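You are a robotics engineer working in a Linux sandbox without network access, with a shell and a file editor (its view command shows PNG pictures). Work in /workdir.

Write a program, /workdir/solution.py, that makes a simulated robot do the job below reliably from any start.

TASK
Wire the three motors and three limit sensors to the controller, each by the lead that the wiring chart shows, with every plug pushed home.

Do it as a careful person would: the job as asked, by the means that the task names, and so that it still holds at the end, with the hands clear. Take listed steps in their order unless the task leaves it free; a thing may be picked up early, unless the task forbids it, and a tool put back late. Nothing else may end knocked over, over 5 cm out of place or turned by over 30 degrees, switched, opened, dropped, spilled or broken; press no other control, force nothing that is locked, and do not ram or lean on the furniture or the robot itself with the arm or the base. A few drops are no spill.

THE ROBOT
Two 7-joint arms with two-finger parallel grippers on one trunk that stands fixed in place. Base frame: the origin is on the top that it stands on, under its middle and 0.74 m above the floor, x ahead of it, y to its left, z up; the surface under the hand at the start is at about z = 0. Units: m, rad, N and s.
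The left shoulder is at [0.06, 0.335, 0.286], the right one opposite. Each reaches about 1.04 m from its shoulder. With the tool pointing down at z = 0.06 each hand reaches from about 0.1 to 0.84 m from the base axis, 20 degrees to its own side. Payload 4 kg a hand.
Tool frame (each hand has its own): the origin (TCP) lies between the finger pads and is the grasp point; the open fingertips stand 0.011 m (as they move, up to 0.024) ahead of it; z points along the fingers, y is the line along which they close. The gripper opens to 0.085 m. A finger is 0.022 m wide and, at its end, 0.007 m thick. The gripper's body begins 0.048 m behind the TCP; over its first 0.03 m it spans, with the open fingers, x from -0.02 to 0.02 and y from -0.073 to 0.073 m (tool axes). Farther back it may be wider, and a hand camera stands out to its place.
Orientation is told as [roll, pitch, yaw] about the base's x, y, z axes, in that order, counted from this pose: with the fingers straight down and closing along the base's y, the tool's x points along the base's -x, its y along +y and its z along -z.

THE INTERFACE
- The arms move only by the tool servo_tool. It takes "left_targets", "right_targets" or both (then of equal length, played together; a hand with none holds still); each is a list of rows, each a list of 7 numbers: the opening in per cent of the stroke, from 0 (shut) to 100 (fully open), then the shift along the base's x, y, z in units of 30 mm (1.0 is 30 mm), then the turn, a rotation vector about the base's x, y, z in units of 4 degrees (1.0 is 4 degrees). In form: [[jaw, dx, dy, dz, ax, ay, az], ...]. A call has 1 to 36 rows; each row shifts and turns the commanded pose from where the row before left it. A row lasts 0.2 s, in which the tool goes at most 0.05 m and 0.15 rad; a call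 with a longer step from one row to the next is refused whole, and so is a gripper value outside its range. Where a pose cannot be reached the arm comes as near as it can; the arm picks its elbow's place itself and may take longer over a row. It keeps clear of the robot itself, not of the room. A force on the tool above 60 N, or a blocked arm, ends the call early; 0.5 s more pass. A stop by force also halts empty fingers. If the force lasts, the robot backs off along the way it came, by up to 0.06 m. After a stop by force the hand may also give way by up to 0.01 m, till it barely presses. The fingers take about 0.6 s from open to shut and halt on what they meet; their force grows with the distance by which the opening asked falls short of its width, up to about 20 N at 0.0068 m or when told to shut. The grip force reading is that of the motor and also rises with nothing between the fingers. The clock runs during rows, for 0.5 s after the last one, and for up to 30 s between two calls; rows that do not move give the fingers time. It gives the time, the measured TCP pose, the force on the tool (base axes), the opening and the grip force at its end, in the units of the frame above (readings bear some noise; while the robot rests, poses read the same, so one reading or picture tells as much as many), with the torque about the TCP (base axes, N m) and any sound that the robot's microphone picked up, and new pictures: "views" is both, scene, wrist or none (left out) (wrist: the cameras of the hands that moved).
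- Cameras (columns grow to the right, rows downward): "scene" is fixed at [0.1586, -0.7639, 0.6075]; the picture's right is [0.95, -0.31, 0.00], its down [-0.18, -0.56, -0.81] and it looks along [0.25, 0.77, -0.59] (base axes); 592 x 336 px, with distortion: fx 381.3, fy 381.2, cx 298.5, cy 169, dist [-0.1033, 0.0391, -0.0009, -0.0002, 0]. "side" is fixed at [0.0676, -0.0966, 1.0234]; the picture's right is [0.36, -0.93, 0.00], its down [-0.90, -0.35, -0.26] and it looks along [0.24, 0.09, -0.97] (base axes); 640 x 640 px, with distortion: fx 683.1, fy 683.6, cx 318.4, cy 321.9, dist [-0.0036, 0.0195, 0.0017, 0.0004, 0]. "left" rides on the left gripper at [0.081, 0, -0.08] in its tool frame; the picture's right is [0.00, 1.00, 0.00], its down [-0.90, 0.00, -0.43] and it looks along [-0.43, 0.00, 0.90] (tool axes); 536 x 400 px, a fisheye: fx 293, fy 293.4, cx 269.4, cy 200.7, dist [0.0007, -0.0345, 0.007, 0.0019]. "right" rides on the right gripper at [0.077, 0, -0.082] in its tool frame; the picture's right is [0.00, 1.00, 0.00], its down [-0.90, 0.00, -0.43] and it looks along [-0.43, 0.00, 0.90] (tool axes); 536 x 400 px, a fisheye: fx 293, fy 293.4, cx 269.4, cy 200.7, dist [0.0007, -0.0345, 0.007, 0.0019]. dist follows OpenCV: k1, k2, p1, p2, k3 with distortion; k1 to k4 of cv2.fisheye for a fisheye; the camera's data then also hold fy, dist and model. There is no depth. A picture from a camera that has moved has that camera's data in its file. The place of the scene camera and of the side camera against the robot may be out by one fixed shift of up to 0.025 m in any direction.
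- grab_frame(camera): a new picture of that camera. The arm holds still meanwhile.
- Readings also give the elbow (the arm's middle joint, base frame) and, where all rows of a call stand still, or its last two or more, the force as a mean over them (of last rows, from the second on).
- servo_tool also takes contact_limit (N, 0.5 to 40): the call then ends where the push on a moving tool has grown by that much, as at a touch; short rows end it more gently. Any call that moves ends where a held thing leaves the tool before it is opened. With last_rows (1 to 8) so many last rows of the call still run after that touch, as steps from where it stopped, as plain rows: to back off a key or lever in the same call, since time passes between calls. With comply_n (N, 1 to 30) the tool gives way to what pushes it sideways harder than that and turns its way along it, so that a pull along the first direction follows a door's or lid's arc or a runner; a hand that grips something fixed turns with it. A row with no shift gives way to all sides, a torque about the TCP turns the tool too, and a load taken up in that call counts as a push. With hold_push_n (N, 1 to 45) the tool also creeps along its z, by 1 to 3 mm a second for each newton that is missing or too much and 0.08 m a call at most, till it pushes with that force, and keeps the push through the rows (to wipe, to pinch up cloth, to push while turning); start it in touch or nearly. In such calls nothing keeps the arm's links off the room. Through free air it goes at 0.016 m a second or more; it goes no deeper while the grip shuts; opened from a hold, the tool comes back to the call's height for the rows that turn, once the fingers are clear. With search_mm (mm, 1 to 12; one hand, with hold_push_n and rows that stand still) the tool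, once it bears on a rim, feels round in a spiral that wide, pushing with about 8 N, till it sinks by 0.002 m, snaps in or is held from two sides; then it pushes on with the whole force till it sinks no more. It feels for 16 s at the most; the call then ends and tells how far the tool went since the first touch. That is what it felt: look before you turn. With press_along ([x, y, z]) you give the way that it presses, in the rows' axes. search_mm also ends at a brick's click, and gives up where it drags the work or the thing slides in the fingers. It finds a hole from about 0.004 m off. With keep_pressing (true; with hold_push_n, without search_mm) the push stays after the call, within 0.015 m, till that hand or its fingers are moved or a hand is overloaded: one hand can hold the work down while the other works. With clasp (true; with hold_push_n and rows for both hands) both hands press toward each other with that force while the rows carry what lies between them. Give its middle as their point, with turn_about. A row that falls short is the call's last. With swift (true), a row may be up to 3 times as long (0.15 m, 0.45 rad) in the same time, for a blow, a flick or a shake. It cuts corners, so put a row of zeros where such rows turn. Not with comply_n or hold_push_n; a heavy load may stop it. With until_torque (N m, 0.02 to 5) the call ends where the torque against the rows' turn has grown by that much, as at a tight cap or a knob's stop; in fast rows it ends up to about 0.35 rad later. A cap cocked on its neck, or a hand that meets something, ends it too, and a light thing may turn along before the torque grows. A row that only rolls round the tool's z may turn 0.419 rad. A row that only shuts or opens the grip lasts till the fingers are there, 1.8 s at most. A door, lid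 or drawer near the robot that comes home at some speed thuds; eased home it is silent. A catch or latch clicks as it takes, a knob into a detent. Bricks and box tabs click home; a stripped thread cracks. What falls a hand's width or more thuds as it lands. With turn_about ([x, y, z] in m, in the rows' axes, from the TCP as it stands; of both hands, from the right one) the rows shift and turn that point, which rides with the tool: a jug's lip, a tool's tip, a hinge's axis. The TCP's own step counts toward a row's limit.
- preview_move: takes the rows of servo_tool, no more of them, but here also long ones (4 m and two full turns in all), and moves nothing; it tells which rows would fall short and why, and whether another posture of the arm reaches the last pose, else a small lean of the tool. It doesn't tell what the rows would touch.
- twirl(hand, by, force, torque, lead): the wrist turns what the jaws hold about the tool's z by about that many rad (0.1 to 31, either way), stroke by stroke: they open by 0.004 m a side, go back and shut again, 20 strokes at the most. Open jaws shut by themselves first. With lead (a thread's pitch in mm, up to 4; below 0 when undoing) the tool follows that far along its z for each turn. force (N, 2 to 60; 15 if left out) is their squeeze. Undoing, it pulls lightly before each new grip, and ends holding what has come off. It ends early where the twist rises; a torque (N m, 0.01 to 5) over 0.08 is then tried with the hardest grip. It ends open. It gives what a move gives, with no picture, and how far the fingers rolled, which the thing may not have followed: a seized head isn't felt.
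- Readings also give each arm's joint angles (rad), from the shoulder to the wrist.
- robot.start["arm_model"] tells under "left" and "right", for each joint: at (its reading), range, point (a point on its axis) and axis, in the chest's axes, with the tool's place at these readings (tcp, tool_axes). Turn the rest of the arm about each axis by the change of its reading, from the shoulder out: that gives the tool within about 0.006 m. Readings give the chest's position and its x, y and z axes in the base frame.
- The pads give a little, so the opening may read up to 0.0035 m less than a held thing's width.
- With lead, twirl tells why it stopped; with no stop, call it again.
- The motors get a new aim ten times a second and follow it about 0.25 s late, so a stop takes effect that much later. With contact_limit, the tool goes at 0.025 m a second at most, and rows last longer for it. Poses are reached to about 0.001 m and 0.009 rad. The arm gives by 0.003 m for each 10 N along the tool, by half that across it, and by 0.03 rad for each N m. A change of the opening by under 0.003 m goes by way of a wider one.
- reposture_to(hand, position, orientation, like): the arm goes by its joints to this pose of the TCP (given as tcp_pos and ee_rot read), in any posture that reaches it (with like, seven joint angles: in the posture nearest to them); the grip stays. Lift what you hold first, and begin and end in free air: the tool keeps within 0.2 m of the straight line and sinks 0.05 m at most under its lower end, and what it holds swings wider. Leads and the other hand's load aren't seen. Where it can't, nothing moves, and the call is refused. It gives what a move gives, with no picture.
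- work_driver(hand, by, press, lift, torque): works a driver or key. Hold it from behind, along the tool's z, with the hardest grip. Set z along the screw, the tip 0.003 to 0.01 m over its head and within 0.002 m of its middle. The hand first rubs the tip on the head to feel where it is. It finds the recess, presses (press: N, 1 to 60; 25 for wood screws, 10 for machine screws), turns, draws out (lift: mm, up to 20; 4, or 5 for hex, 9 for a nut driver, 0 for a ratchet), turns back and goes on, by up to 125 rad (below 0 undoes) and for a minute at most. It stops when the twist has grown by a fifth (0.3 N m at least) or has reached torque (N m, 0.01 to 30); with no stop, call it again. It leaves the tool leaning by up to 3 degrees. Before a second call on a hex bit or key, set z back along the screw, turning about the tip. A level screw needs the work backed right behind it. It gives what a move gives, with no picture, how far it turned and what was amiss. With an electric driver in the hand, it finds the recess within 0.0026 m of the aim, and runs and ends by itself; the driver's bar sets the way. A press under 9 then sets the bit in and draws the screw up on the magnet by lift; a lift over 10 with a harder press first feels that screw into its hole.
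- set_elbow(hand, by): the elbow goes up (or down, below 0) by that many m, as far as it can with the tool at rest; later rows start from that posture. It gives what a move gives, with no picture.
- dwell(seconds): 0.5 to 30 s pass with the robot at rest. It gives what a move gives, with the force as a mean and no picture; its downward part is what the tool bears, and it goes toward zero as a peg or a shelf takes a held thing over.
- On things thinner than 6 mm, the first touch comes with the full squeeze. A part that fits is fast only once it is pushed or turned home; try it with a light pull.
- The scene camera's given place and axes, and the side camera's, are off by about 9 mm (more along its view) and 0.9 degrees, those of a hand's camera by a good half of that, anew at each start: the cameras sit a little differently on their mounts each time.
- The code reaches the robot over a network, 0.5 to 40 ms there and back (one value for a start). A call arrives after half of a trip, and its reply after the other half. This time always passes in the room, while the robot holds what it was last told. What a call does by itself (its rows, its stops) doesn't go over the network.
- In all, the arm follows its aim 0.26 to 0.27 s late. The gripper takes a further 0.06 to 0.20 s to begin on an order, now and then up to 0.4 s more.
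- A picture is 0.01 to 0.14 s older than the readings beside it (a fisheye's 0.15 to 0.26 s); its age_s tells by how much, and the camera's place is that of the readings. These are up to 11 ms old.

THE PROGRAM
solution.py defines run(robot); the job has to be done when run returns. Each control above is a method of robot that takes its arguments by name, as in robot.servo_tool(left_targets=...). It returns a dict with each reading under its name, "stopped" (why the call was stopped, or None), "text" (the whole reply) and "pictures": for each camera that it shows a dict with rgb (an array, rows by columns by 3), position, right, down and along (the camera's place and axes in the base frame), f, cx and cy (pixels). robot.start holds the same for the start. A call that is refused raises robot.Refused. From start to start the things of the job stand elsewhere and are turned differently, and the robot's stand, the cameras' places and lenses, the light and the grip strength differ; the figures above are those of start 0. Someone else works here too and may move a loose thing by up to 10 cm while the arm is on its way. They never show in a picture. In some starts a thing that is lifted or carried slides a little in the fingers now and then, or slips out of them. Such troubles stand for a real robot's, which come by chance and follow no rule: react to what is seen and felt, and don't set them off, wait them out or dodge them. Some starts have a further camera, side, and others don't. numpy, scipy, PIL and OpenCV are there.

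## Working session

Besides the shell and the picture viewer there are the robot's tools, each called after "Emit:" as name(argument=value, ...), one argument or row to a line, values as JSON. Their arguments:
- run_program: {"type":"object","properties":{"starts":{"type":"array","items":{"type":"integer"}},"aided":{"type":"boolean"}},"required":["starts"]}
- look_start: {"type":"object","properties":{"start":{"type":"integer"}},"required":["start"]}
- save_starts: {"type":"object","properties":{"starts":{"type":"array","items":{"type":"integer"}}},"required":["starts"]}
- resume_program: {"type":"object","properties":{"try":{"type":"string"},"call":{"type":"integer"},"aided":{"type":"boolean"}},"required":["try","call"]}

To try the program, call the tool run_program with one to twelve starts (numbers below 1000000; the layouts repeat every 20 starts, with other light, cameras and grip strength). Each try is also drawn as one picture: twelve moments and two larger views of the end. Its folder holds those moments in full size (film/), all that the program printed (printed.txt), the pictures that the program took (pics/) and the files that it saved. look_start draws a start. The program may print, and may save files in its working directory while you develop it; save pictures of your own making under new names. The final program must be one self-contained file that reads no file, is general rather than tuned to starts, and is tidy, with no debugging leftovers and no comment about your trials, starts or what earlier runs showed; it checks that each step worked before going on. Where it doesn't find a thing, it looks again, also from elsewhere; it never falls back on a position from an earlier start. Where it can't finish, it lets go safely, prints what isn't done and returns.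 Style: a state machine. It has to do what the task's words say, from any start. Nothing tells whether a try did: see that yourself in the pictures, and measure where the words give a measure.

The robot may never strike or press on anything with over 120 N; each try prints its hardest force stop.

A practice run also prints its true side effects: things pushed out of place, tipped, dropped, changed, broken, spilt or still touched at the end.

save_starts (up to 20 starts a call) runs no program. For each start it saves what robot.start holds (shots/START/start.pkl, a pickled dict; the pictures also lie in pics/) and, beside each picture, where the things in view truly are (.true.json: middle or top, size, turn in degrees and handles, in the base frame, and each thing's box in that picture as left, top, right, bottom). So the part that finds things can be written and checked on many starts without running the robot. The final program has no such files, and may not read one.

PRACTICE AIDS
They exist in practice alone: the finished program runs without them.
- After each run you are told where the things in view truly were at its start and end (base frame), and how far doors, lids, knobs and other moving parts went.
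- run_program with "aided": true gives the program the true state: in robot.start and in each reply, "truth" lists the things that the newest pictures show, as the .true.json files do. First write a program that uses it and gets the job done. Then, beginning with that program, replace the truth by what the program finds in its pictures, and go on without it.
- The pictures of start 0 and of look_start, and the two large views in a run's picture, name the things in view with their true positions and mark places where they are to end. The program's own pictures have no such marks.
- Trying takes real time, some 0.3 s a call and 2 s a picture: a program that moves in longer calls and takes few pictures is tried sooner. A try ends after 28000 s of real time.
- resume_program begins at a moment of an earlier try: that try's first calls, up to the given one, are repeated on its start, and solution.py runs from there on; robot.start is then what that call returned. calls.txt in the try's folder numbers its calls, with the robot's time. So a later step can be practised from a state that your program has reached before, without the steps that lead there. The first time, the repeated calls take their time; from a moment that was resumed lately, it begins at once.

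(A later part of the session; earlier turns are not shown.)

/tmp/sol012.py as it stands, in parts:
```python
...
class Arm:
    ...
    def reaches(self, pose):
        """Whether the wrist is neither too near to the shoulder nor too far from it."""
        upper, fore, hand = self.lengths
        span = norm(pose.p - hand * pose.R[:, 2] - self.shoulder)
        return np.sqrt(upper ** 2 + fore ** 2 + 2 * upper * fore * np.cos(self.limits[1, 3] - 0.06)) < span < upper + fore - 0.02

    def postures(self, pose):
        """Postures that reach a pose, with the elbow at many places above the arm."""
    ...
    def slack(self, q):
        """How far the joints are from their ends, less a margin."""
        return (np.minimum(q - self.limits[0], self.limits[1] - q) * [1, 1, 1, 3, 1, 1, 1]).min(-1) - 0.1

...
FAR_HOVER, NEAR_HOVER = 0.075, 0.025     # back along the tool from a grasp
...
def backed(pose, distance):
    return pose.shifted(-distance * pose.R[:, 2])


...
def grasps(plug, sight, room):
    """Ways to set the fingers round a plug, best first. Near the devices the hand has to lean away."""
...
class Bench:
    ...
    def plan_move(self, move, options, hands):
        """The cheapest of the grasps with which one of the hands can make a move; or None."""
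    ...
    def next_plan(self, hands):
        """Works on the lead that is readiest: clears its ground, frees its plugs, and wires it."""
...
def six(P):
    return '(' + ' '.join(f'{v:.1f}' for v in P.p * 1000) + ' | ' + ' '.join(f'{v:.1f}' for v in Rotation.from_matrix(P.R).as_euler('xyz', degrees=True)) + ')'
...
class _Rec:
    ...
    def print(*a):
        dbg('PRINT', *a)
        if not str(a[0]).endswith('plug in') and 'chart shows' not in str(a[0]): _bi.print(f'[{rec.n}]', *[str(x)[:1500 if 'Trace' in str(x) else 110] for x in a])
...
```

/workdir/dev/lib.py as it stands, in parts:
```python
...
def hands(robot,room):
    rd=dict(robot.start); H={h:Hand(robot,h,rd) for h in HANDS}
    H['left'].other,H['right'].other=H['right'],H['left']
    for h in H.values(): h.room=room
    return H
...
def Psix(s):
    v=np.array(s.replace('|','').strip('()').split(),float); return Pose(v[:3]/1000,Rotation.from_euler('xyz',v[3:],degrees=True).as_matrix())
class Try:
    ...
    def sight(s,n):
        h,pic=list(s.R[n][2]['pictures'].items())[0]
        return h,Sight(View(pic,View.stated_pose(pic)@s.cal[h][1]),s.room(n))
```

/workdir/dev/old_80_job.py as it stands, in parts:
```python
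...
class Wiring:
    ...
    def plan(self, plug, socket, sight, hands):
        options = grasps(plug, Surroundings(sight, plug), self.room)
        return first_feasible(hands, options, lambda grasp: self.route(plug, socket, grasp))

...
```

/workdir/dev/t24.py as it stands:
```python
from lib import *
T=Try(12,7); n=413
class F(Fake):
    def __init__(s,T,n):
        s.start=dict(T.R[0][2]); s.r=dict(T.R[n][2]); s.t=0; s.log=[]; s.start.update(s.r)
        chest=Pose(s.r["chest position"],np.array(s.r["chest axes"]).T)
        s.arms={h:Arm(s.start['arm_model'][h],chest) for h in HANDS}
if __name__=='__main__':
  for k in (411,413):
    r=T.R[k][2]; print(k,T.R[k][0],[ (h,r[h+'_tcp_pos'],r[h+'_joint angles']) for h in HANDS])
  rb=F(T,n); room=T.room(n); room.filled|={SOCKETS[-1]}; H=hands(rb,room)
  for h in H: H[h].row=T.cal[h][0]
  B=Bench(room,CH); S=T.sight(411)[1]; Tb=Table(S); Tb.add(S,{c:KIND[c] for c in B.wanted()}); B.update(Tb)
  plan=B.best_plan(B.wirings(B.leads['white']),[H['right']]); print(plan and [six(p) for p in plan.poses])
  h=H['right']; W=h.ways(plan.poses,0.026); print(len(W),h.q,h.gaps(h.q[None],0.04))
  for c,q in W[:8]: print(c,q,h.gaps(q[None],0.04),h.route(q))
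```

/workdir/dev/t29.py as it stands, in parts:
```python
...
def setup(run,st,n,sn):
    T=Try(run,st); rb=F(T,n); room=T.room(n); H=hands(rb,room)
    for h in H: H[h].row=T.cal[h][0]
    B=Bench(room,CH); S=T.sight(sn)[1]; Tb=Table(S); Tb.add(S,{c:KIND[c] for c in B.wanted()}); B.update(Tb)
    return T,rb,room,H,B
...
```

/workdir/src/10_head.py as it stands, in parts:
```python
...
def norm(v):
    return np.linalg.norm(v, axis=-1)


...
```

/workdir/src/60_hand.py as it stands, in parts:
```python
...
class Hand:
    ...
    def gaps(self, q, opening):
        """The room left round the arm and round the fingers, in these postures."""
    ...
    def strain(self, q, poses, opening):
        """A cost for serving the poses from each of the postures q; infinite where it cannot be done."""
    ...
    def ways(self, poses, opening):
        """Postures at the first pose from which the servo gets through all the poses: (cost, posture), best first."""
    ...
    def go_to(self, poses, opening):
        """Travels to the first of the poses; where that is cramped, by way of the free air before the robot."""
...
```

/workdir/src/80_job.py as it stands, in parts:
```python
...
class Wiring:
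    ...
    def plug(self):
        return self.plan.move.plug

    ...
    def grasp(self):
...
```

```bash
cd /workdir && cat src/70_plan.py src/75_bench.py
```

```text
# ---------------------------------------------------------------- grasps

Grasp = namedtuple("Grasp", "cost pose opening")
FAR_HOVER, NEAR_HOVER = 0.075, 0.025     # back along the tool from a grasp
CARRY_HEIGHT = 0.06


def backed(pose, distance):
    return pose.shifted(-distance * pose.R[:, 2])


def lowest_point(pose, opening):
    return pose.apply(hand_outline(opening))[:, 2].min()


def laid(plug):
    """The plug's pose with its sides upright, and flat on the table unless it is clearly propped up."""
    p, pitch = plug.pose.p, -np.arcsin(plug.pose.R[2, 0])
    if p[2] < plug.kind.height / 2 + 0.003 and abs(pitch) < 4 * DEG:
        p, pitch = [p[0], p[1], plug.kind.height / 2], 0.0
    return Pose(p, attitude(plug.pose.yaw, pitch))


class Surroundings:
    """What lies on and beside a plug, on a level grid in the plug's own axes."""

    def __init__(self, sight, plug):
        self.kind, pose = plug.kind, laid(plug)
        local = grid([-0.05, -0.05, 0], 0.002 * EX, 0.002 * EY, 51, 51)
        self.x, self.y, self.side = local[..., 0], abs(local[..., 1]), np.sign(local[..., 1])
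        ground = Pose([*pose.p[:2], 0.004], turn(2, pose.yaw)).apply(local)
        foreign = sight.clutter(ground, [colour for colour in COLOURS if colour != plug.colour])
        foreign = cv2.morphologyEx(foreign, cv2.MORPH_OPEN, np.ones((2, 1)))
        self.cables = np.where(self.y > plug.kind.width / 2 + 0.008, sight.clutter(ground), foreign)
        self.cables *= pose.p[2] < SOCKET_HEIGHT - 0.006        # a plug in a socket is above them all
        self.plugs = cv2.morphologyEx(self.cables, cv2.MORPH_OPEN, cv2.getStructuringElement(cv2.MORPH_ELLIPSE, (7, 7)))
        on_top = (abs(self.x) < BODY_LENGTH / 2 - 0.002) & (self.y < plug.kind.width / 2 - 0.002)
        top = pose.apply(local + plug.kind.height / 2 * EZ)
        tinted = np.max([sight.level(colour, top) for colour in TINTS if colour != plug.colour], axis=0) > 0.3
        self.cover = on_top & (sight.level(plug.colour, top) < 0.3) & (tinted | (sight.level("white", top) > 0.9))

    def under_fingers(self, along, opening):
        """The shares of the fingers' way that are taken by cables (right, left), by other plugs, and by things on the plug."""
        band = abs(self.x - along) < FINGER_WIDTH / 2 + 0.002
        beside = band & (self.y > self.kind.width / 2) & (self.y < opening / 2 + FINGER_THICKNESS + 0.002)
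        cables = np.array([self.cables[beside & (self.side == side)].mean() for side in (-1, 1)])
        return cables, self.plugs[beside].mean(), self.cover[band & (self.y < 0.005)].mean()


def grasps(plug, sight, room):
    """Ways to set the fingers round a plug, best first. Near the devices the hand has to lean away."""
    pose, kind, surroundings, found = laid(plug), plug.kind, Surroundings(sight, plug), []
    for along, spare in product((-0.002, -0.008, 0.003), (0.012, 0.007)):
        opening = kind.width + spare
        cables, plugs, cover = surroundings.under_fingers(along, opening)
        hindrance = 2 * cables.sum() + 40 * plugs + 60 * cover + 150 * abs(along + 0.002) + (spare < 0.01)
        corners = hand_outline(opening)
        floor = np.where(np.where(corners[:, 1] < 0, *cables) > 0.04, 0.0065, 0.0015).clip(pose.p[2] - kind.height / 2)
        for tilt, roll in product((5, 11, 22, 32, -15, -28), (0, -8, 8, -15, 15)):
            hand = pose @ Pose(along * EX, turn(0, roll * DEG) @ turn(1, -tilt * DEG) @ TOOL_DOWN)
            hand = backed(hand, np.max(floor - hand.apply(corners)[:, 2]) / -hand.R[2, 2])
            bite = kind.height / 2 - pose.inverse().apply(hand.apply(FINGERTIP * EZ))[2]
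            gap = room.hand_gap(hand.p, hand.R, opening)
            cost = (hindrance + 0.12 * abs(roll) + 0.04 * abs(tilt - 11) + 500 * max(0.009 - bite, 0)
                    + 500 * max(0.004 - gap, 0))
            if gap > 0.0015 and bite > 0.0035 and cost < 10:
                found.append(Grasp(cost, hand, opening))
    return sorted(found, key=lambda grasp: grasp.cost)


def swing(start, goal, pivot):
    """The turn that takes a plug from one pose to another without curling its cable, which comes from a pivot."""
    before, after = heading(start.p[:2] - pivot), heading(goal.p[:2] - pivot)
    return wrap(goal.yaw - after) + wrap(after - before) - wrap(start.yaw - before)


def carry_path(start, goal, pivot, face):
    """The poses of a plug on its way to above a goal: up, slackening its cable, and clear of the devices."""
    clear = np.array([face - 0.075, np.inf, np.inf])
    lifted = np.minimum(np.r_[start.p[:2] + 0.02 * unit(pivot - start.p[:2]), CARRY_HEIGHT], clear)
    above = np.r_[goal.p[:2], CARRY_HEIGHT]
    arrival = np.minimum(above, clear)
    halfway = Pose((lifted + arrival) / 2, turn(2, swing(start, goal, pivot) / 2) @ start.R)
    return [start.shifted(0.025 * EZ), Pose(lifted, start.R), halfway, Pose(arrival, goal.R), Pose(above, goal.R)]
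# ---------------------------------------------------------------- choosing the next move

# A move takes a plug to a goal: a socket's seat, or a place on the table. Its cable comes from the pivot.
Move = namedtuple("Move", "cost plug goal socket pivot")
# A stroke rakes a cable aside with the shut fingers, from behind a spot on it along that pose's y.
Stroke = namedtuple("Stroke", "cost colour spot length")
Plan = namedtuple("Plan", "cost hand move grasp poses")


class Bench:
    """What is known of the leads, and which move comes next.

    A wired lead hangs in a loop in front of its sockets. A loose lead caught under such a loop
    would tear it out when it is wired in turn, so the loop's ground is cleared first.
    """
    MOST_SHIFTS, MOST_FAILURES = 7, 10          # for one lead
    TETHER = 0.31                               # from where a plugged lead meets the table to its free plug

    def __init__(self, room, chart):
        self.room, self.chart = room, chart
        self.kinds = {colour: self.sockets(colour)[0].kind for colour in chart}
        self.leads, self.sight, self.grasps, self.stuck = {}, None, {}, []      # from the last survey
        self.target = None                                                      # the colour in work
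        self.shifts, self.failures, self.troubles = Counter(), Counter(), []
        self.places = grid([room.face - 0.33, room.middle - 0.34], 0.015 * EX[:2], 0.02 * EY[:2], 17, 38).reshape(-1, 2)

    def sockets(self, colour):
        return [socket for socket in SOCKETS if self.chart[socket.line] == colour]

    def open_sockets(self, colour):
        return [socket for socket in self.sockets(colour) if socket not in self.room.filled]

    def seats(self, colour):
        return [seat(self.room.row, socket) for socket in self.sockets(colour) if socket in self.room.filled]

    def wanted(self):
        return [colour for colour in self.chart if self.open_sockets(colour) and self.failures[colour] < self.MOST_FAILURES]

    def update(self, table):
        self.leads = table.leads(self.kinds, {colour: self.seats(colour) for colour in self.chart})
        self.sight = table.overview
        plugs = [plug for lead in self.leads.values() for plug in lead.plugs if plug]
        self.grasps = {plug: grasps(plug, self.sight, self.room) for plug in plugs
                       if self.count_at(self.troubles, plug.colour, plug.pose.p[:2]) < 1.5}
        self.stuck = [plug for plug in plugs if not self.grasps.get(plug)]

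    def missing(self):
        """The leads to be wired of which no loose plug is seen."""
        return [colour for colour in self.wanted() if colour not in self.leads or not any(self.leads[colour].plugs)]

    def may_snag(self, colour):
        return colour in self.leads and any(self.seats(other) for other in self.leads[colour].covers)

    def note_trouble(self, plug, times):
        self.failures[plug.colour] += 1
        self.troubles += [plug] * times

    def note_impasse(self):
        """Gives all plugs a new chance, which counts against their leads."""
        self.failures.update(3 * self.wanted())
        self.shifts, self.troubles = Counter(), []

    @staticmethod
    def count_at(plugs, colour, places):
        return sum(ramp(norm(places - plug.pose.p[:2]), 0.04, 0.015) for plug in plugs if plug.colour == colour)

    # ---- costs, for many places at once

    def intrusion(self, colour, points):
        """How far points lie within the ground that a lead will cover once it is wired."""
        ys = [self.room.middle + socket.offset for socket in self.sockets(colour)]
        radius = np.ptp(ys) / 2
        centre = self.room.face - BODY_LENGTH - BOOT_LENGTH - (CABLE_LENGTH - np.pi * radius) / 2
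        return radius + 0.008 - np.hypot((centre - points[..., 0]).clip(0), points[..., 1] - np.mean(ys))

    def awkwardness(self, colour, places):
        """The cost of a plug lying at each of the places, to be taken later."""
        room, (x, y) = self.room, places.T
        others = [lead for lead in self.leads.values() if lead.colour != colour]
        cables = np.vstack([np.zeros((0, 2))] + [lead.line for lead in others])
        plugs = [plug.pose.p[:2] for lead in others for plug in lead.plugs if plug]
        beyond = np.max([room.middle - 0.34 - y, y - room.edge + 0.08, max(room.face - 0.32, 0.14) - x], axis=0)
        return (200 * beyond.clip(0) + 10 * ramp(room.face - x, 0.06, 0.02)
                + 2 * ramp(nearest(places, cables), 0.03, 0.012) + 3 * ramp(nearest(places, plugs), 0.05, 0.025)
                + 3 * ramp(nearest(places, room.columns), 0.22, 0.12)
                + 4 * self.count_at(self.troubles + self.stuck, colour, places))

    def entanglement(self, colours, lines):
        """The cost of each of the lines (points, n, 2) meeting the leads of these colours."""
        return sum((7 if self.open_sockets(colour) else 12) * ramp(nearest(lines, self.leads[colour].line).min(0), 0.03, 0.012)
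                   for colour in colours)

    def crossings(self, colours, start, goals):
        """The cost of the ways from a start to each goal passing the leads of these colours."""
        return self.entanglement(colours, start + np.linspace(0, 1, 24)[:, None, None] * (goals - start))

    def disorder(self, lead, lines):
        """The cost of a lead lying along each of the lines (points, n, 2)."""
        anchored = bool(self.seats(lead.colour))
        cost = sum(self.awkwardness(lead.colour, ends) for ends in (lines[0], lines[-1])[anchored:])
        for other in [other for other in self.leads.values() if other is not lead]:
            wired, plugs = not self.open_sockets(other.colour), [plug.pose.p[:2] for plug in other.plugs if plug]
            is_target, is_cover = other.colour == self.target, other.colour in lead.covers
            matters = (lead.colour == self.target or wired) if is_cover else is_target
            cost += (1 if matters else 0.02 if wired else 0.12) * self.entanglement([other.colour], lines)
            cost += (6 if is_target else 2) * ramp(nearest(lines, plugs).min(0), 0.035, 0.02)
            if not anchored:
                depth = (self.intrusion(other.colour, lines) + 0.035).clip(0)
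                weight = 1 if is_target or (wired and is_cover) else 0.05 if wired else 0.15
                cost += weight * (50 * depth.max(0) + 150 * depth.mean(0))
        return cost

    def outcome(self, lead, index, goals):
        """By how much the disorder grows when one point of a lead's line is taken to each of the goals."""
        cost, lines, shares = 3 * norm(goals - lead.line[index]), [], np.linspace(0, 1, 18)[:, None, None]
        for part, fixed in ((lead.line[index::-1], bool(self.seats(lead.colour))), (lead.line[index:], False)):
            if len(part) > 3:
                part = resampled(part, len(shares))
                start, end, length = part[0], part[-1], arc_lengths(part)[-1]
                span, chord = norm(end - goals), norm(end - start)
                trailing = goals + unit(end - goals) * (span if fixed else span.clip(max=length))[:, None]
                bow = (part[:, None] - start - shares * (end - start)) * ramp(span - chord, 0.15, 0)[:, None]
                lines.append(goals + shares * (trailing - goals) + bow)
                cost += 25 * (chord - 0.1 * fixed - span).clip(0) + 2 * norm(trailing - end)
                cost += np.where(fixed & (span > self.TETHER), np.inf, 0)
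            else:
                lines.append(goals[None])
        return (cost + self.disorder(lead, np.vstack([lines[0][::-1], lines[1]]))
                - self.disorder(lead, resampled(lead.line, 24)[:, None]))

    # ---- the moves that a lead offers

    def wirings(self, lead):
        row, sockets = self.room.row, self.open_sockets(lead.colour)
        for (end, plug), socket in product(enumerate(lead.plugs), sockets):
            if not self.grasps.get(plug):
                continue
            goal, pivot = seat(row, socket), lead.line[end - 1]
            foot = goal.p[:2] - [0.085, 0]
            cost = float(np.sum(self.crossings(lead.covers, plug.pose.p[:2], foot[None])))
            if len(sockets) == 1:
                pivot = np.array([self.room.face, self.seats(lead.colour)[0].p[1]])
            else:
                tail = foot + unit(pivot - foot) * min(norm(pivot - foot), self.TETHER)
                second = seat(row, sockets[sockets[0] is socket])
                later = swing(Pose([*tail, 0], turn(2, heading(tail - foot))), second, np.array([self.room.face, foot[1]]))
                cost += (20 * (self.TETHER - norm(tail - foot)) + self.awkwardness(lead.colour, tail[None])[0]
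                         + 6 * max(abs(later) - 140 * DEG, 0) + np.sum(self.crossings(lead.covers, foot, tail[None])))
                if not self.grasps.get(lead.plugs[end - 1]):
                    cost += 12 * ramp(norm(tail - pivot), 0.12, 0.06)
            yield Move(cost + 6 * max(abs(swing(plug.pose, goal, pivot)) - 140 * DEG, 0), plug, goal, socket, pivot)

    def shiftings(self, lead):
        places = self.places
        for end, plug in enumerate(lead.plugs):
            if not self.grasps.get(plug):
                continue
            start, pivot = plug.pose.p[:2], lead.line[end - 1]
            costs = (self.outcome(lead, -end, places) + self.crossings(lead.covers, start, places)
                     + 2 * abs(wrap(heading(places - pivot) - heading(start - pivot))) ** 2)
            costs[norm(places - start) < 0.04] = np.inf
            for _ in range(6):
                best = costs.argmin()
                goal = Pose([*places[best], lead.kind.height / 2], turn(2, heading(places[best] - pivot)))
                if np.isfinite(costs[best]):
                    yield Move(costs[best] + len(lead.covers), plug, goal, None, pivot)
                costs[norm(places - places[best]) < 0.035] = np.inf

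    def strokes(self, lead):
        arcs, others = arc_lengths(lead.line), [colour for colour in self.leads if colour != lead.colour]
        for arc, side, length in product(np.arange(0.05, arcs[-1] - 0.045, 0.03), (-1, 1), (0.06, 0.1)):
            behind, index, ahead = np.searchsorted(arcs, arc + np.array([-0.02, 0, 0.02]))
            spot = Pose([*lead.line[index], 0], turn(2, heading(side * (lead.line[ahead] - lead.line[behind]))))
            start, goal = spot.apply([-0.012 * EY, length * EY])[:, :2]
            cost = self.outcome(lead, index, goal[None]) + 0.5 * self.crossings(others, start, goal[None])
            if np.isfinite(cost[0]) and goal[0] < self.room.face - 0.04:
                yield Stroke(cost[0] + 4, lead.colour, spot, length)

    def refuges(self, move, held):
        """Poses near by in which a held plug can be laid down, best first."""
        costs = (self.awkwardness(move.plug.colour, self.places) + 20 * norm(self.places - held.p[:2])
                 + 40 * (norm(self.places - move.pivot) - norm(held.p[:2] - move.pivot)).clip(0))
        return [Pose([*self.places[i], move.plug.kind.height / 2], turn(2, held.yaw)) for i in np.argsort(costs)[:30]]

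    # ---- what the hands can do of them

    def route(self, move, grasp):
        """The hand's poses from above a plug till it is at its goal; None where the hand would not fit in."""
        hold = laid(move.plug).inverse() @ grasp.pose
        hold = Pose(np.zeros(3), turn(0, -np.arctan2(hold.R[2, 1], hold.R[1, 1]))) @ hold
        last = move.goal @ hold
        if self.room.hand_gap(last.p, last.R, grasp.opening) < 0.003:
            return None
        path = carry_path(grasp.pose @ hold.inverse(), move.goal.shifted(-0.02 * EX * bool(move.socket)), move.pivot, self.room.face)
        return [backed(grasp.pose, FAR_HOVER), grasp.pose] + [pose @ hold for pose in path if not is_seated(move)] + [last]

    def plan_move(self, move, options, hands):
        """The cheapest of the grasps with which one of the hands can make a move; or None."""
        best = None
        for extra, hand in zip((0.0, 1.5), hands):
            tried = Counter()
            for grasp in options:
                cost, lean = move.cost + 0.5 * (grasp.cost + extra), tuple(grasp.pose.R[:, 2].round(1))
                if len(tried) == 12 or (best and cost > best.cost):
                    break
                poses = not tried[lean] and self.route(move, grasp)
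                if poses and all(hand.arm.reaches(pose) for pose in poses):
                    tried[lean] += 1
                    if hand.ways(poses, grasp.opening):
                        best = Plan(cost, hand, move, grasp, poses)
                        break
        return best

    def plan_push(self, socket, gap, hands):
        """Takes hold of a plug that stands out from its socket by a gap."""
        goal = seat(self.room.row, socket)
        plug = Plug(self.chart[socket.line], socket.kind, goal.shifted(-gap * EX))
        return self.plan_move(Move(0, plug, goal, socket, goal.p[:2] - [0.3, 0]), grasps(plug, self.sight, self.room), hands)

    def plan_stroke(self, stroke, hands):
        """Sets the fingers down behind the cable as far as the devices allow, leaning no more than they call for."""
        for reach, lean, yaw in product((0.012, 0.008, 0.004, 0.0), (0, 15, 30, 38), (0, 180)):
            down = Pose(np.zeros(3), turn(0, -lean * DEG) @ turn(2, yaw * DEG) @ TOOL_DOWN)
            edge = down.apply(FINGERTIP * EZ) + FINGER_THICKNESS * turn(0, -lean * DEG) @ EY
            down = stroke.spot @ down.shifted(-edge - reach * EY)
            if self.room.hand_gap(down.p, down.R, 0) > 0.002:
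                end = down.shifted((stroke.length + reach) * stroke.spot.R[:, 1])
                poses = [backed(down, 0.05), down, end, end.shifted(0.05 * EZ)]
                for hand in hands:
                    if self.room.hand_gap(end.p, end.R, 0) > 0.005 and hand.ways(poses, 0):
                        return Plan(stroke.cost + 200 * (0.012 - reach), hand, stroke, None, poses)
        return None

    def within_reach(self, pose, hands):
        """Whether a plug that lies so could be taken for wiring."""
        return any(hand.ways([hand_pose([*pose.p[:2], 0.028], pose.yaw, tilt * DEG)], 0.02)
                   for tilt, hand in product((11, 30), hands))

    def best_plan(self, moves, hands):
        best = None
        for move in sorted(moves, key=lambda move: move.cost)[:60]:
            if best and move.cost > best.cost - 0.5:
                break
            if isinstance(move, Stroke):
                plan = self.plan_stroke(move, hands)
            else:
                plan = (move.socket or self.within_reach(move.goal, hands)) and self.plan_move(move, self.grasps[move.plug], hands)
            if plan and (best is None or plan.cost < best.cost):
                best = plan
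        return best

    def clearing(self, leads, hands, limit):
        """The best way to move one of these leads, at a cost below the limit."""
        return self.best_plan([move for lead in leads if self.shifts[lead.colour] < self.MOST_SHIFTS
                               for move in (*self.shiftings(lead), *self.strokes(lead)) if move.cost < limit], hands)

    def intruders(self, lead):
        return [other for other in self.leads.values() if other is not lead and self.open_sockets(other.colour)
                and self.intrusion(lead.colour, other.line).max() > 0]

    def next_plan(self, hands):
        """Works on the lead that is readiest: clears its ground, frees its plugs, and wires it."""
        def unreadiness(lead):
            return (3 * len(self.intruders(lead)) + 2 * len(lead.covers) + 2 * self.failures[lead.colour]
                    + 0.5 * min([16] + [move.cost for move in self.wirings(lead)])
                    - 20 * len(self.seats(lead.colour)) - 3 * (lead.colour == self.target))
        for lead in sorted((self.leads[colour] for colour in self.wanted() if colour in self.leads), key=unreadiness):
            self.target = lead.colour
            plan = self.clearing(self.intruders(lead), hands, -1)
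            dbg("target", lead.colour, round(unreadiness(lead), 1), [other.colour for other in self.intruders(lead)], plan and round(plan.cost, 1))  #DEV
            if plan is None:
                plan = self.best_plan(self.wirings(lead), hands)
                if plan is None or plan.cost > 6.5:
                    self.stuck += [plug for plug in lead.plugs if plug and not plan]
                    covers = [self.leads[colour] for colour in lead.covers if self.open_sockets(colour)]
                    plan = self.clearing([lead, *covers], hands, -1 if plan else 20) or plan
            if plan:
                return plan
        return None


def is_seated(move):
    """Whether the move's plug already sits in its socket."""
    return move.socket is not None and norm(move.plug.pose.p - move.goal.p) < 0.015
```

```bash
cd /workdir/dev && cat t29.py t31.py lib.py st.py rec.py; ls ../; ls ../tries 2>/dev/null | tail -20
```

```text
from t24 import *
def setup(run,st,n,sn):
    T=Try(run,st); rb=F(T,n); room=T.room(n); H=hands(rb,room)
    for h in H: H[h].row=T.cal[h][0]
    B=Bench(room,CH); S=T.sight(sn)[1]; Tb=Table(S); Tb.add(S,{c:KIND[c] for c in B.wanted()}); B.update(Tb)
    return T,rb,room,H,B
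if __name__=='__main__':
  for n,sn in ((22,20),(159,157)):
    T,rb,room,H,B=setup(16,45,n,sn)
    print([ (h,H[h].pose.p,H[h].q) for h in HANDS])
    plan=B.next_plan([H['right']]); print(plan and [six(p) for p in plan.poses[:2]])
    h=H['right']; W=h.ways(plan.poses,0.026); print(len(W),h.q,h.gaps(h.q[None],0.04))
    for c,q in W[:6]:
        print(round(c,1),q,h.gaps(q[None],0.04),h.arm.slack(q),h.route(q))
from t29 import *
for run,st,n,sn in ((16,45,22,20),(16,45,29,27),(16,45,159,157),(16,45,164,162),(12,7,413,411),(12,7,42,40)):
    T=Try(run,st); sn=max(int(x) for x in re.findall(r'\[(\d+) \d+s\] survey',T.log) if int(x)<=n)
    hn=re.findall(r'\[%d \d+s\] plan (\w+)'%sn,T.log)[0]
    T,rb,room,H,B=setup(run,st,n,sn); plan=B.next_plan([H[hn]]); h=H[hn]; t=time.process_time()
    print(hn,six(plan.poses[0]),h.go_to(plan.poses,0.026),rb.log,time.process_time()-t,six(h.pose))
import glob,pickle,json,os,sys,time
exec(compile('\n\n'.join(open(f).read() for f in sorted(glob.glob('/workdir/src/*.py'))),'sol','exec'))
np.set_printoptions(precision=3,suppress=True,linewidth=220)
ROWS={**{s:(0.4745,-0.06) for s in (0,1,3,4,9,11,12,14,15,17,18)},2:(0.4745,0.035),13:(0.4745,0.035),5:(0.4245,0.19),6:(0.4745,0.19),7:(0.4245,0.39),8:(0.4745,0.24),10:(0.4245,0.34),16:(0.4745,0.34),19:(0.4745,0.39)}
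def start(s): return pickle.load(open(f'/workdir/shots/{s}/start.pkl','rb'))
def truth(s):
    P={}
    for c in ('side','scene','left','right'):
        try: d=json.load(open(f'/workdir/shots/{s}/pics/000_{c}.true.json'))
        except: continue
        for t in d['things']:
            if 'plug' in t['name']: P[(t['name'],*t['centre'])]=(t['name'].split()[0],np.array(t['centre']),wrap((t['yaw']+90)*DEG))
    return list(P.values())
class Fake:
    """kinematic stand-in"""
    class Refused(Exception): pass
    def __init__(s,n):
        s.start=start(n); s.r={k:v for k,v in s.start.items()}; s.t=0; s.log=[]
        chest=Pose(s.r["chest position"],np.array(s.r["chest axes"]).T)
        s.arms={h:Arm(s.start['arm_model'][h],chest) for h in HANDS}
    def set(s,h,q):
        _,_,p,R=s.arms[h].chain(q); s.r[h+'_joint angles']=q; s.r[h+'_tcp_pos']=p; s.r[h+'_ee_rot']=Rotation.from_matrix(R@TOOL_DOWN).as_euler('xyz'); s.r['t']=s.t
        return dict(s.r)
    def servo_tool(s,**k):
        h='left' if 'left_targets' in k else 'right'; q=np.array(s.r[h+'_joint angles']); _,_,p,R=s.arms[h].chain(q); P=[]
        for r in k[h+'_targets']:
            p=p+np.array(r[1:4])*0.03; R=from_rotvec(np.array(r[4:])*4*DEG)@R; P.append(Pose(p,R))
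        s.t+=0.2*len(P)+0.5; s.log.append(f's{len(P)}')
        return s.set(h,s.arms[h].follow(q[None],P+P[-1:]*2)[-1,0])
    def reposture_to(s,hand,position,orientation,like):
        d=abs(np.array(like)-s.r[hand+'_joint angles']).max()/0.35; s.t+=d+0.5; s.log.append(f'R{d:.0f}')
        return s.set(hand,np.array(like))
def hands(robot,room):
    rd=dict(robot.start); H={h:Hand(robot,h,rd) for h in HANDS}
    H['left'].other,H['right'].other=H['right'],H['left']
    for h in H.values(): h.room=room
    return H
KIND={c:(BLADE if c in('red','green','blue') else PIN) for c in COLOURS}
def draw(img,view,pose,kind,k=1,col=(255,0,255),off=(0,0)):
    pts,n,w,b=plug_outline(kind,(view.pose.p-pose.p)@pose.R)
    for u in view.project(pose.apply(pts)):
        cv2.circle(img,tuple(((u-off+0.5)*k*16-8).astype(int)),int(1.0*16*max(1,k/4)),col,-1,cv2.LINE_AA,4)
def crop(view,pose,kind,half=60,k=4,txt=''):
    c=view.project(pose.p).round().astype(int); o=c-half
    im=cv2.getRectSubPix(view.rgb,(2*half+1,2*half+1),(float(c[0]),float(c[1]))); im=cv2.resize(im,None,fx=k,fy=k,interpolation=cv2.INTER_CUBIC)
    draw(im,view,pose,kind,k,off=o)
    for i,l in enumerate(txt.split('\n')): cv2.putText(im,l,(3,14+14*i),0,0.45,(255,255,0),1,cv2.LINE_AA)
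    return im
def mont(ims,cols,f='/workdir/v/a.png'):
    ims=list(ims); ims+=[ims[0]*0]*(-len(ims)%cols)
    cv2.imwrite(f,np.vstack([np.hstack(ims[i:i+cols]) for i in range(0,len(ims),cols)])[...,::-1])
def record(d):
    if not os.path.exists(d): d=glob.glob(f'/workdir/runs/{int(d):03d}_*')[0]
    out=[]; f=open(d+'/rec.pkl','rb')
    while True:
        try: out.append(pickle.load(f))
        except EOFError: return out
def six(P): return '(' + ' '.join(f'{v:.1f}' for v in P.p * 1000) + ' | ' + ' '.join(f'{v:.1f}' for v in Rotation.from_matrix(P.R).as_euler('xyz', degrees=True)) + ')'
def dbg(*a,**k): print(*a)
COLS=np.array([[.06,.336],[.06,-.336]])
BGR={'red':(255,60,60),'green':(60,255,60),'blue':(80,140,255),'purple':(230,100,255),'yellow':(255,255,0),'white':(255,255,255)}
def surveys():
    out={}
    for d in sorted(glob.glob('/workdir/runs/009_*')+glob.glob('/workdir/runs/011_*')):
        if os.path.exists(d+'/view0.34.pkl'):
            out[int(d.split('start')[1])%20]=[pickle.load(open(d+f'/view{h}.pkl','rb')) for h in (0.34,0.38)]
    for s,(row,V) in pickle.load(open('/workdir/dev/chart.pkl','rb')).items():
        out.setdefault(s,[(*V[2],row[0],row[1],row[1]+.46)]*2)
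    return {s:[Sight(View(p,Pose(a,b)),Room(f,m,e,COLS)) for p,a,b,f,m,e in v] for s,v in sorted(out.items())}
def ortho(sight,leads=(),txt='',k=700):
    room=sight.room; P=grid([room.face+0.02,room.middle+0.45,0.005],-EY/k,-EX/k,int(.88*k),int(.39*k)); im=sight.view.sample(P)
    u=lambda q:np.stack([(room.middle+0.45-q[...,1])*k,(room.face+0.02-q[...,0])*k],-1).round().astype(np.int32)
    for i,l in enumerate(leads):
        if l is None: continue
        cv2.polylines(im,[u(l.line)],False,(0,0,0),1,cv2.LINE_AA)
        for p in l.plugs:
            if p: cv2.arrowedLine(im,tuple(u(p.pose.p)),tuple(u(p.pose.apply([.04,0,0]))),(255,0,255),1,cv2.LINE_AA)
        cv2.putText(im,'<'+''.join(c[0] for c in l.covers),(40+i*70,im.shape[0]-4),0,0.55,BGR[l.colour],1,cv2.LINE_AA)
    cv2.putText(im,txt,(3,im.shape[0]-4),0,0.55,(0,255,255),1,cv2.LINE_AA)
    return im,u
import re
CH=['green','red','blue','purple','yellow','white']
def Psix(s):
    v=np.array(s.replace('|','').strip('()').split(),float); return Pose(v[:3]/1000,Rotation.from_euler('xyz',v[3:],degrees=True).as_matrix())
class Try:
    def __init__(s,run,st):
        s.d=f'/workdir/runs/{run:03d}_start{st}'; s.R=record(s.d); s.log=open(s.d+'/log.txt').read()
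        s.cal={m[0]:[Psix(x) for x in m[1:]] for m in re.findall(r'calibrated (\w+) \((.*?)\) \((.*?)\)',s.log)}
        s.row=list(s.cal.values())[-1][0]; s.edge=float(re.search(r'\] row \S+ \S+ \S+ (\S+)',s.log)[1])
    def room(s,n):
        room=Room(s.row.p[0],s.row.p[1],s.edge,COLS); room.filled={k for k in SOCKETS for m in re.findall(r'\[(\d+) \d+s\] PRINT '+k.name+': .* plug in',s.log) if int(m)<=n}; return room
    def sight(s,n):
        h,pic=list(s.R[n][2]['pictures'].items())[0]
        return h,Sight(View(pic,View.stated_pose(pic)@s.cal[h][1]),s.room(n))
# st.py RUN : short account of each try
import sys,glob,re
for d in sorted(glob.glob(f'/workdir/runs/{int(sys.argv[1]):03d}_*')):
    t=open(d+'/log.txt').read(); c=lambda s:len(re.findall(s,t))
    seq=''.join({'table':'t'}.get(m[1],m[0][0].upper()) if m[0] else 'r' for m in re.findall(r'\n +(?:(\w+) to (\w+)|rake)',t))
    print(d.split('_')[1],seq,'pushes',c('STATE PUSH_HOME')-c('STATE INSERT'),'loose',c(r'\] loose'),'thud',c('thud'),t.strip().split('\n')[-1].split('PRINT')[1])


import pickle as _pk, time as _tm, traceback as _tb, builtins as _bi
_run = run
_REC = None
def six(P):
    return '(' + ' '.join(f'{v:.1f}' for v in P.p * 1000) + ' | ' + ' '.join(f'{v:.1f}' for v in Rotation.from_matrix(P.R).as_euler('xyz', degrees=True)) + ')'
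def _draw(img, view, pose, kind, k=1, col=(255, 0, 255), off=(0, 0)):
    pts, n, w, b = plug_outline(kind, (view.pose.p - pose.p) @ pose.R)
    for u in view.project(pose.apply(pts)):
        cv2.circle(img, tuple(((u - off + 0.5) * k * 16 - 8).astype(int)), 16, col, -1, cv2.LINE_AA, 4)
def dbg(*a, sights=None, plug=None, survey=None, leads=(), plan=None):
    r = _REC
    if r is None: return
    np.set_printoptions(precision=4, suppress=True, linewidth=250, legacy='1.25')
    _bi.print(f'[{r.n} {r.t:.0f}s]', *[round(float(x), 4) if isinstance(x, (float, np.floating)) else x for x in a], file=r.log, flush=True)
    if sights:
        v = sights[-1].view; c = v.project(plug.pose.p).round().astype(int); h = 70
        im = cv2.resize(cv2.getRectSubPix(v.rgb, (2 * h + 1, 2 * h + 1), (float(np.clip(c[0], 0, 535)), float(np.clip(c[1], 0, 399)))), None, fx=2, fy=2, interpolation=cv2.INTER_CUBIC)
        _draw(im, v, plug.pose, plug.kind, 2, off=c - h)
        cv2.putText(im, f'{r.n} {a[0]} {a[1]}', (3, 14), 0, 0.5, (255, 255, 0), 1, cv2.LINE_AA)
        r.k += 1; cv2.imwrite(f'd_{r.n:04d}_{r.k:03d}_{a[0]}.jpg', im[..., ::-1])
    global _IM, _U
    if survey:
        room = survey.room; P = grid([room.face + 0.03, room.middle + 0.46, 0.007], -0.001 * EY, -0.001 * EX, 920, 420)
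        _IM = im = survey.view.sample(P)
        _U = u = lambda q: np.stack([(room.middle + 0.46 - q[..., 1]) * 1000, (room.face + 0.03 - q[..., 0]) * 1000], -1).round().astype(np.int32)
        for i, l in enumerate(leads):
            cv2.polylines(im, [u(l.line)], False, (0, 0, 0), 1, cv2.LINE_AA)
            for p in l.plugs:
                if p: cv2.arrowedLine(im, tuple(u(p.pose.p)), tuple(u(p.pose.apply([0.04, 0, 0]))), (255, 0, 255), 1, cv2.LINE_AA)
            if l.covers: cv2.putText(im, l.colour[0] + '<' + ''.join(c[0] for c in l.covers), (90 + i * 110, 410), 0, 0.8, (255, 255, 255), 2, cv2.LINE_AA)
        cv2.putText(im, f'{r.n}', (3, 410), 0, 0.9, (255, 255, 0), 2, cv2.LINE_AA)
        r.sn = r.n; cv2.imwrite(f's_{r.n:04d}.jpg', im[..., ::-1])
    if plan:
        m = plan.move
        a, b = (m.spot.p, m.spot.apply(m.length * EY)) if isinstance(m, Stroke) else (m.plug.pose.p, m.goal.p)
        cv2.arrowedLine(_IM, tuple(_U(a)), tuple(_U(b)), (255, 128, 0) if isinstance(m, Stroke) else (0, 255, 255), 2, cv2.LINE_AA, 0, 0.08)
        cv2.putText(_IM, f'{plan.hand.name[0]} {plan.cost:.1f}', (780, 410), 0, 0.9, (0, 255, 255), 2, cv2.LINE_AA)
        cv2.imwrite(f's_{r.sn:04d}.jpg', _IM[..., ::-1])
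        _bi.print('      ', 'rake ' + m.colour if isinstance(m, Stroke) else f'{m.plug.colour} to {m.socket.name if m.socket else "table"} move {m.cost:.1f} grasp {plan.grasp.cost:.1f}', file=r.log, flush=True)
class _Rec:
    def __init__(s, robot):
        s.r = robot; s.start = robot.start; s.Refused = robot.Refused; s.f = open('rec.pkl', 'wb'); s.n = 0; s.t = 0; s.k = 0
        s.log = open('log.txt', 'w')
        _pk.dump(('start', {}, dict(robot.start)), s.f)
    def __getattr__(s, name):
        def call(**k):
            s.n += 1
            try: r = getattr(s.r, name)(**k)
            except s.Refused as e:
                _pk.dump((name, k, str(e)), s.f); s.f.flush(); dbg('REFUSED', name, e); raise
            s.t = r.get('t', s.t)
            heard = [l for l in r.get('text', '').split('\n') if 'heard' in l]
            if heard or r.get('stopped'): dbg('   ', name, heard, (r.get('stopped') or '')[:90])
            _pk.dump((name, k, dict(r)), s.f); s.f.flush()
            return r
        return call
def run(robot):
    global print, _REC
    _REC = rec = _Rec(robot); t0 = _tm.time()
    def print(*a):
        dbg('PRINT', *a)
        if not str(a[0]).endswith('plug in') and 'chart shows' not in str(a[0]): _bi.print(f'[{rec.n}]', *[str(x)[:1500 if 'Trace' in str(x) else 110] for x in a])
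    try: _run(rec)
    except Exception: print(_tb.format_exc())
    print(f'sim {rec.t:.0f} real {_tm.time() - t0:.0f} cpu {_tm.process_time():.0f}')
__pycache__
dev
pics
runs
shots
solution.py
src
start0
v
```

```bash
cd /workdir/dev && ls ../runs | tail -14; du -sh ../runs; df -h /workdir | tail -1; sed -n '/^\[15[0-9] /,/^\[17[0-9] /p' ../runs/016_start45/log.txt | head -60; grep -n "no way" ../runs/016_*/log.txt
```

```text
012_start13
012_start26
012_start7
013_start0
014_start7
015_start0
016_start42
016_start45
016_start47
016_start49
016_start50
016_start56
016_start58
016_start59
2.3G	../runs
/dev/vda        252G  4.0G   78G   5% /
[150 326s] eased 13.2 (406.3 420.6 49.0 | 179.9 4.8 -179.7) [-0.7, 2.4, -2.2]
[150 326s] STATE RELEASE
[153 330s] seat Y MOTOR 0.85 (0.5 -0.4 0.0 | 0.0 0.0 -0.4)
[153 330s] PRINT Y MOTOR: red plug in
[153 330s] STATE SURVEY
[157 338s] survey [('g', 0.39, 0, 'r'), ('r', 0.38, 0, ''), ('b', 0.41, 2, ''), ('p', 0.41, 2, ''), ('y', 0.42, 2, ''), ('w', 0.42, 2, '')]
[157 338s] STATE CHOOSE
[157 338s] target blue 0.0 ['purple'] -15.3
[157 338s] plan left -15.3
       purple to table move -15.3 grasp 0.0
[157 338s] STATE APPROACH
[159 346s] close 0.69 (-2.8 -1.0 0.0 | 0.0 0.0 1.5) (417.3 -172.1 7.0 | 0.0 0.0 -86.7)
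[159 346s] PRINT APPROACH: purple plug: the arm finds no way to it
[159 346s] STATE RECOVER
[160 347s] STATE SURVEY
[162 352s] survey [('g', 0.39, 0, 'r'), ('r', 0.38, 0, ''), ('b', 0.41, 2, ''), ('p', 0.41, 2, ''), ('y', 0.42, 2, ''), ('w', 0.43, 2, '')]
[162 352s] STATE CHOOSE
[162 352s] target blue 0.0 ['purple'] -19.4
[162 352s] plan left -19.4
       purple to table move -19.4 grasp 0.0
[162 352s] STATE APPROACH
[164 360s] close 0.7 (-1.8 -0.8 0.0 | 0.0 0.0 0.5) (417.3 -172.2 7.0 | 0.0 0.0 -87.0)
[164 360s] PRINT APPROACH: purple plug: the arm finds no way to it
[164 360s] STATE RECOVER
[165 361s] STATE SURVEY
[167 366s] survey [('g', 0.39, 0, 'r'), ('r', 0.39, 0, ''), ('b', 0.41, 2, ''), ('p', 0.41, 2, ''), ('y', 0.42, 2, ''), ('w', 0.43, 2, '')]
[167 366s] STATE CHOOSE
[167 366s] target blue 0.0 ['purple'] -3.9
[167 366s] plan right -3.9
       rake purple
[167 366s] STATE RAKE
[175 387s]     servo_tool [] stopped in row 9 (right hand): the force on the tool changed by as much as was asked; the 
../runs/016_start45/log.txt:15:[22 56s] PRINT APPROACH: yellow plug: the arm finds no way to it
../runs/016_start45/log.txt:24:[29 77s] PRINT APPROACH: yellow plug: the arm finds no way to it
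../runs/016_start45/log.txt:161:[159 346s] PRINT APPROACH: purple plug: the arm finds no way to it
../runs/016_start45/log.txt:171:[164 360s] PRINT APPROACH: purple plug: the arm finds no way to it
../runs/016_start47/log.txt:146:[137 285s] PRINT APPROACH: red plug: there is no way to take it as it lies
../runs/016_start47/log.txt:450:[407 872s] PRINT APPROACH: white plug: there is no way to take it as it lies
../runs/016_start49/log.txt:118:[126 279s] PRINT APPROACH: yellow plug: there is no way to take it as it lies
../runs/016_start50/log.txt:383:[390 814s] REFUSED reposture_to it found no way there; nothing moved
../runs/016_start50/log.txt:384:[390 814s] PRINT APPROACH: the right arm refused a posture (it found no way there; nothing moved)
../runs/016_start50/log.txt:393:[396 825s] REFUSED reposture_to it found no way there; nothing moved
../runs/016_start50/log.txt:394:[396 825s] PRINT APPROACH: the right arm refused a posture (it found no way there; nothing moved)
../runs/016_start50/log.txt:403:[402 834s] REFUSED reposture_to it found no way there; nothing moved
../runs/016_start50/log.txt:404:[402 834s] PRINT APPROACH: the right arm refused a posture (it found no way there; nothing moved)
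../runs/016_start56/log.txt:145:[140 291s] PRINT APPROACH: green plug: there is no way to take it as it lies
```

```bash
cd /workdir/dev && sed -n '/^\[20 /,/^\[40 /p' ../runs/016_start45/log.txt | head -50; cat t24.py | head -20
```

```text
[20 46s] survey [('g', 0.41, 2, ''), ('r', 0.43, 2, ''), ('b', 0.42, 2, 'r'), ('p', 0.41, 2, ''), ('y', 0.41, 2, ''), ('w', 0.42, 2, 'rb')]
[20 46s] STATE CHOOSE
[20 46s] target green 0.6 ['yellow'] -18.0
[20 46s] plan right -18.0
       yellow to table move -19.7 grasp 1.9
[20 46s] STATE APPROACH
[22 56s] PRINT APPROACH: yellow plug: the arm finds no way to it
[22 56s] STATE RECOVER
[23 63s] STATE SURVEY
[27 69s] survey [('g', 0.41, 2, ''), ('r', 0.43, 2, ''), ('b', 0.41, 2, 'r'), ('p', 0.41, 2, ''), ('y', 0.41, 2, ''), ('w', 0.43, 2, 'r')]
[27 69s] STATE CHOOSE
[27 69s] target green 0.6 ['yellow'] -22.2
[27 69s] plan right -22.2
       yellow to table move -23.9 grasp 2.0
[27 69s] STATE APPROACH
[29 77s] PRINT APPROACH: yellow plug: the arm finds no way to it
[29 77s] STATE RECOVER
[30 82s] STATE SURVEY
[34 88s] survey [('g', 0.41, 2, ''), ('r', 0.43, 2, ''), ('b', 0.42, 2, 'r'), ('p', 0.41, 2, ''), ('y', 0.41, 2, ''), ('w', 0.43, 2, 'r')]
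[34 88s] STATE CHOOSE
[34 88s] target green 0.6 ['yellow'] -29.4
[34 88s] plan left -29.4
       yellow to table move -29.4 grasp 0.0
[34 88s] STATE APPROACH
[36 96s] close 0.74 (-1.5 -0.8 0.0 | 0.0 0.0 3.0) (344.0 -62.9 7.0 | 0.0 0.0 -89.9)
[38 99s] close 0.76 (-1.0 0.1 1.0 | 2.9 0.0 -0.2) (344.1 -61.9 8.0 | 2.9 0.0 -90.0)
[38 99s] STATE GRASP
[40 103s] down 0.0 0.026 (-1.3 -0.0 -3.4 | 0.0 -11.0 -0.0) err (-0.6 0.2 0.4 | -0.0 -0.0 -0.1) low 0.0012 False
from lib import *
T=Try(12,7); n=413
class F(Fake):
    def __init__(s,T,n):
        s.start=dict(T.R[0][2]); s.r=dict(T.R[n][2]); s.t=0; s.log=[]; s.start.update(s.r)
        chest=Pose(s.r["chest position"],np.array(s.r["chest axes"]).T)
        s.arms={h:Arm(s.start['arm_model'][h],chest) for h in HANDS}
if __name__=='__main__':
  for k in (411,413):
    r=T.R[k][2]; print(k,T.R[k][0],[ (h,r[h+'_tcp_pos'],r[h+'_joint angles']) for h in HANDS])
  rb=F(T,n); room=T.room(n); room.filled|={SOCKETS[-1]}; H=hands(rb,room)
  for h in H: H[h].row=T.cal[h][0]
  B=Bench(room,CH); S=T.sight(411)[1]; Tb=Table(S); Tb.add(S,{c:KIND[c] for c in B.wanted()}); B.update(Tb)
  plan=B.best_plan(B.wirings(B.leads['white']),[H['right']]); print(plan and [six(p) for p in plan.poses])
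  h=H['right']; W=h.ways(plan.poses,0.026); print(len(W),h.q,h.gaps(h.q[None],0.04))
  for c,q in W[:8]: print(c,q,h.gaps(q[None],0.04),h.route(q))
```

```bash
cd /workdir/dev && cat > t32.py <<'E'
from t29 import *
T,rb,room,H,B=setup(16,45,157,157)
h=H['left']; plan=B.next_plan([h]); print([six(p) for p in plan.poses])
rb2=F(T,159); H2=hands(rb2,room); h2=H2['left']; H2['right'].parked=H['right'].q
print(six(h2.pose),h2.q)
S=T.sight(159)[1]
move=plan.move._replace(plug=plan.move.plug._replace(pose=Psix('417.3 -172.1 7.0 | 0.0 0.0 -86.7')))
p=B.plan_move(move,grasps(move.plug,S,room),[h2]); print([six(x) for x in p.poses])
poses=[backed(p.grasp.pose,NEAR_HOVER)]+p.poses[1:]
print('far ways',h2.ways(p.poses,0.026)[:3]); print('near',h2.ways(poses,0.026)[:3])
print([ (h2.arm.reaches(x), norm(x.p-h2.arm.lengths[2]*x.R[:,2]-h2.arm.shoulder)) for x in poses],h2.arm.lengths)
print(h2.strain(h2.q[None],[h2.pose]+poses,0.026))
q=h2.arm.postures(poses[0]); print(len(q), h2.arm.slack(q), h2.gaps(q,0.026))
print(h2.go_to(poses,0.026),rb2.log)
E
python3 t32.py
```

```text
target blue -0.0 ['purple'] -15.3
['(418.5 -154.7 100.6 | 180.0 11.0 91.7)', '(418.9 -169.0 27.0 | 180.0 11.0 91.7)', '(418.9 -169.0 52.0 | 180.0 11.0 91.7)', '(348.5 -149.0 80.0 | 180.0 11.0 91.7)', '(245.4 -146.5 80.0 | 180.0 11.0 73.5)', '(142.0 -144.6 80.0 | 180.0 11.0 55.3)', '(142.0 -144.6 80.0 | 180.0 11.0 55.3)', '(142.0 -144.6 27.0 | 180.0 11.0 55.3)']
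(418.8 -154.5 101.8 | -179.9 11.0 91.7) [ 0.312  1.276 -1.457  1.365 -1.862 -1.333 -0.113]
['(416.1 -151.9 100.6 | 180.0 11.0 93.3)', '(417.0 -166.2 27.0 | 180.0 11.0 93.3)', '(417.0 -166.2 52.0 | 180.0 11.0 93.3)', '(348.4 -146.3 80.0 | 180.0 11.0 93.3)', '(245.3 -145.1 80.0 | 180.0 11.0 74.3)', '(142.0 -144.6 80.0 | 180.0 11.0 55.3)', '(142.0 -144.6 80.0 | 180.0 11.0 55.3)', '(142.0 -144.6 27.0 | 180.0 11.0 55.3)']
far ways [(np.float64(4.649942023903312), array([ 0.307,  1.271, -1.453,  1.388, -1.857, -1.324, -0.159])), (np.float64(4.8453494702920645), array([ 0.322,  1.177, -1.301,  1.388, -1.992, -1.207, -0.11 ])), (np.float64(5.097196951409407), array([ 0.307,  1.366, -1.6  ,  1.388, -1.731, -1.447, -0.192]))]
near []
[(np.True_, np.float64(0.5669130285003534)), (np.True_, np.float64(0.5683082409308983)), (np.True_, np.float64(0.5708266099103161)), (np.True_, np.float64(0.5191012307507886)), (np.True_, np.float64(0.4791704591020739)), (np.True_, np.float64(0.4573172344355439)), (np.True_, np.float64(0.4573172344355439)), (np.True_, np.float64(0.44896912782918824))] [0.421 0.314 0.309]
[inf]
57 [0.014 0.093 0.27  0.464 0.656 0.827 0.967 0.986 0.874 0.753 0.625 0.494 0.361 0.555 0.68  0.8   0.879 0.71  0.515 0.291 0.041 0.11  0.351 0.561 0.743 0.873 0.752 0.625 0.494 0.361 0.014 0.126 0.158 0.143 0.361 0.564
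 0.751 0.733 0.61  0.484 0.358 0.08  0.085 0.106 0.142 0.197 0.269 0.292 0.041 0.144 0.361 0.564 0.752 0.732 0.61  0.484 0.358] (array([ 0.007,  0.007,  0.007,  0.007,  0.007,  0.007,  0.007,  0.007,  0.007, -0.007, -0.018, -0.026, -0.029,  0.007,  0.007,  0.007,  0.007,  0.007,  0.007,  0.007,  0.007,  0.007,  0.007,  0.007,  0.007,  0.007,
       -0.007, -0.018, -0.026, -0.029,  0.007,  0.007,  0.007,  0.007,  0.007,  0.007,  0.007, -0.009, -0.022, -0.03 , -0.032,  0.007,  0.007,  0.007,  0.007,  0.007,  0.007,  0.007,  0.007,  0.007,  0.007,  0.007,
        0.007, -0.009, -0.022, -0.03 , -0.032]), array([0.006, 0.006, 0.006, 0.006, 0.006, 0.006, 0.006, 0.006, 0.006, 0.006, 0.006, 0.006, 0.006, 0.006, 0.006, 0.006, 0.006, 0.006, 0.006, 0.006, 0.006, 0.006, 0.006, 0.006, 0.006, 0.006, 0.006, 0.006, 0.006, 0.006,
       0.006, 0.006, 0.006, 0.006, 0.006, 0.006, 0.006, 0.006, 0.006, 0.006, 0.006, 0.006, 0.006, 0.006, 0.006, 0.006, 0.006, 0.006, 0.006, 0.006, 0.006, 0.006, 0.006, 0.006, 0.006, 0.006, 0.006]))
True ['s11', 's11']
```

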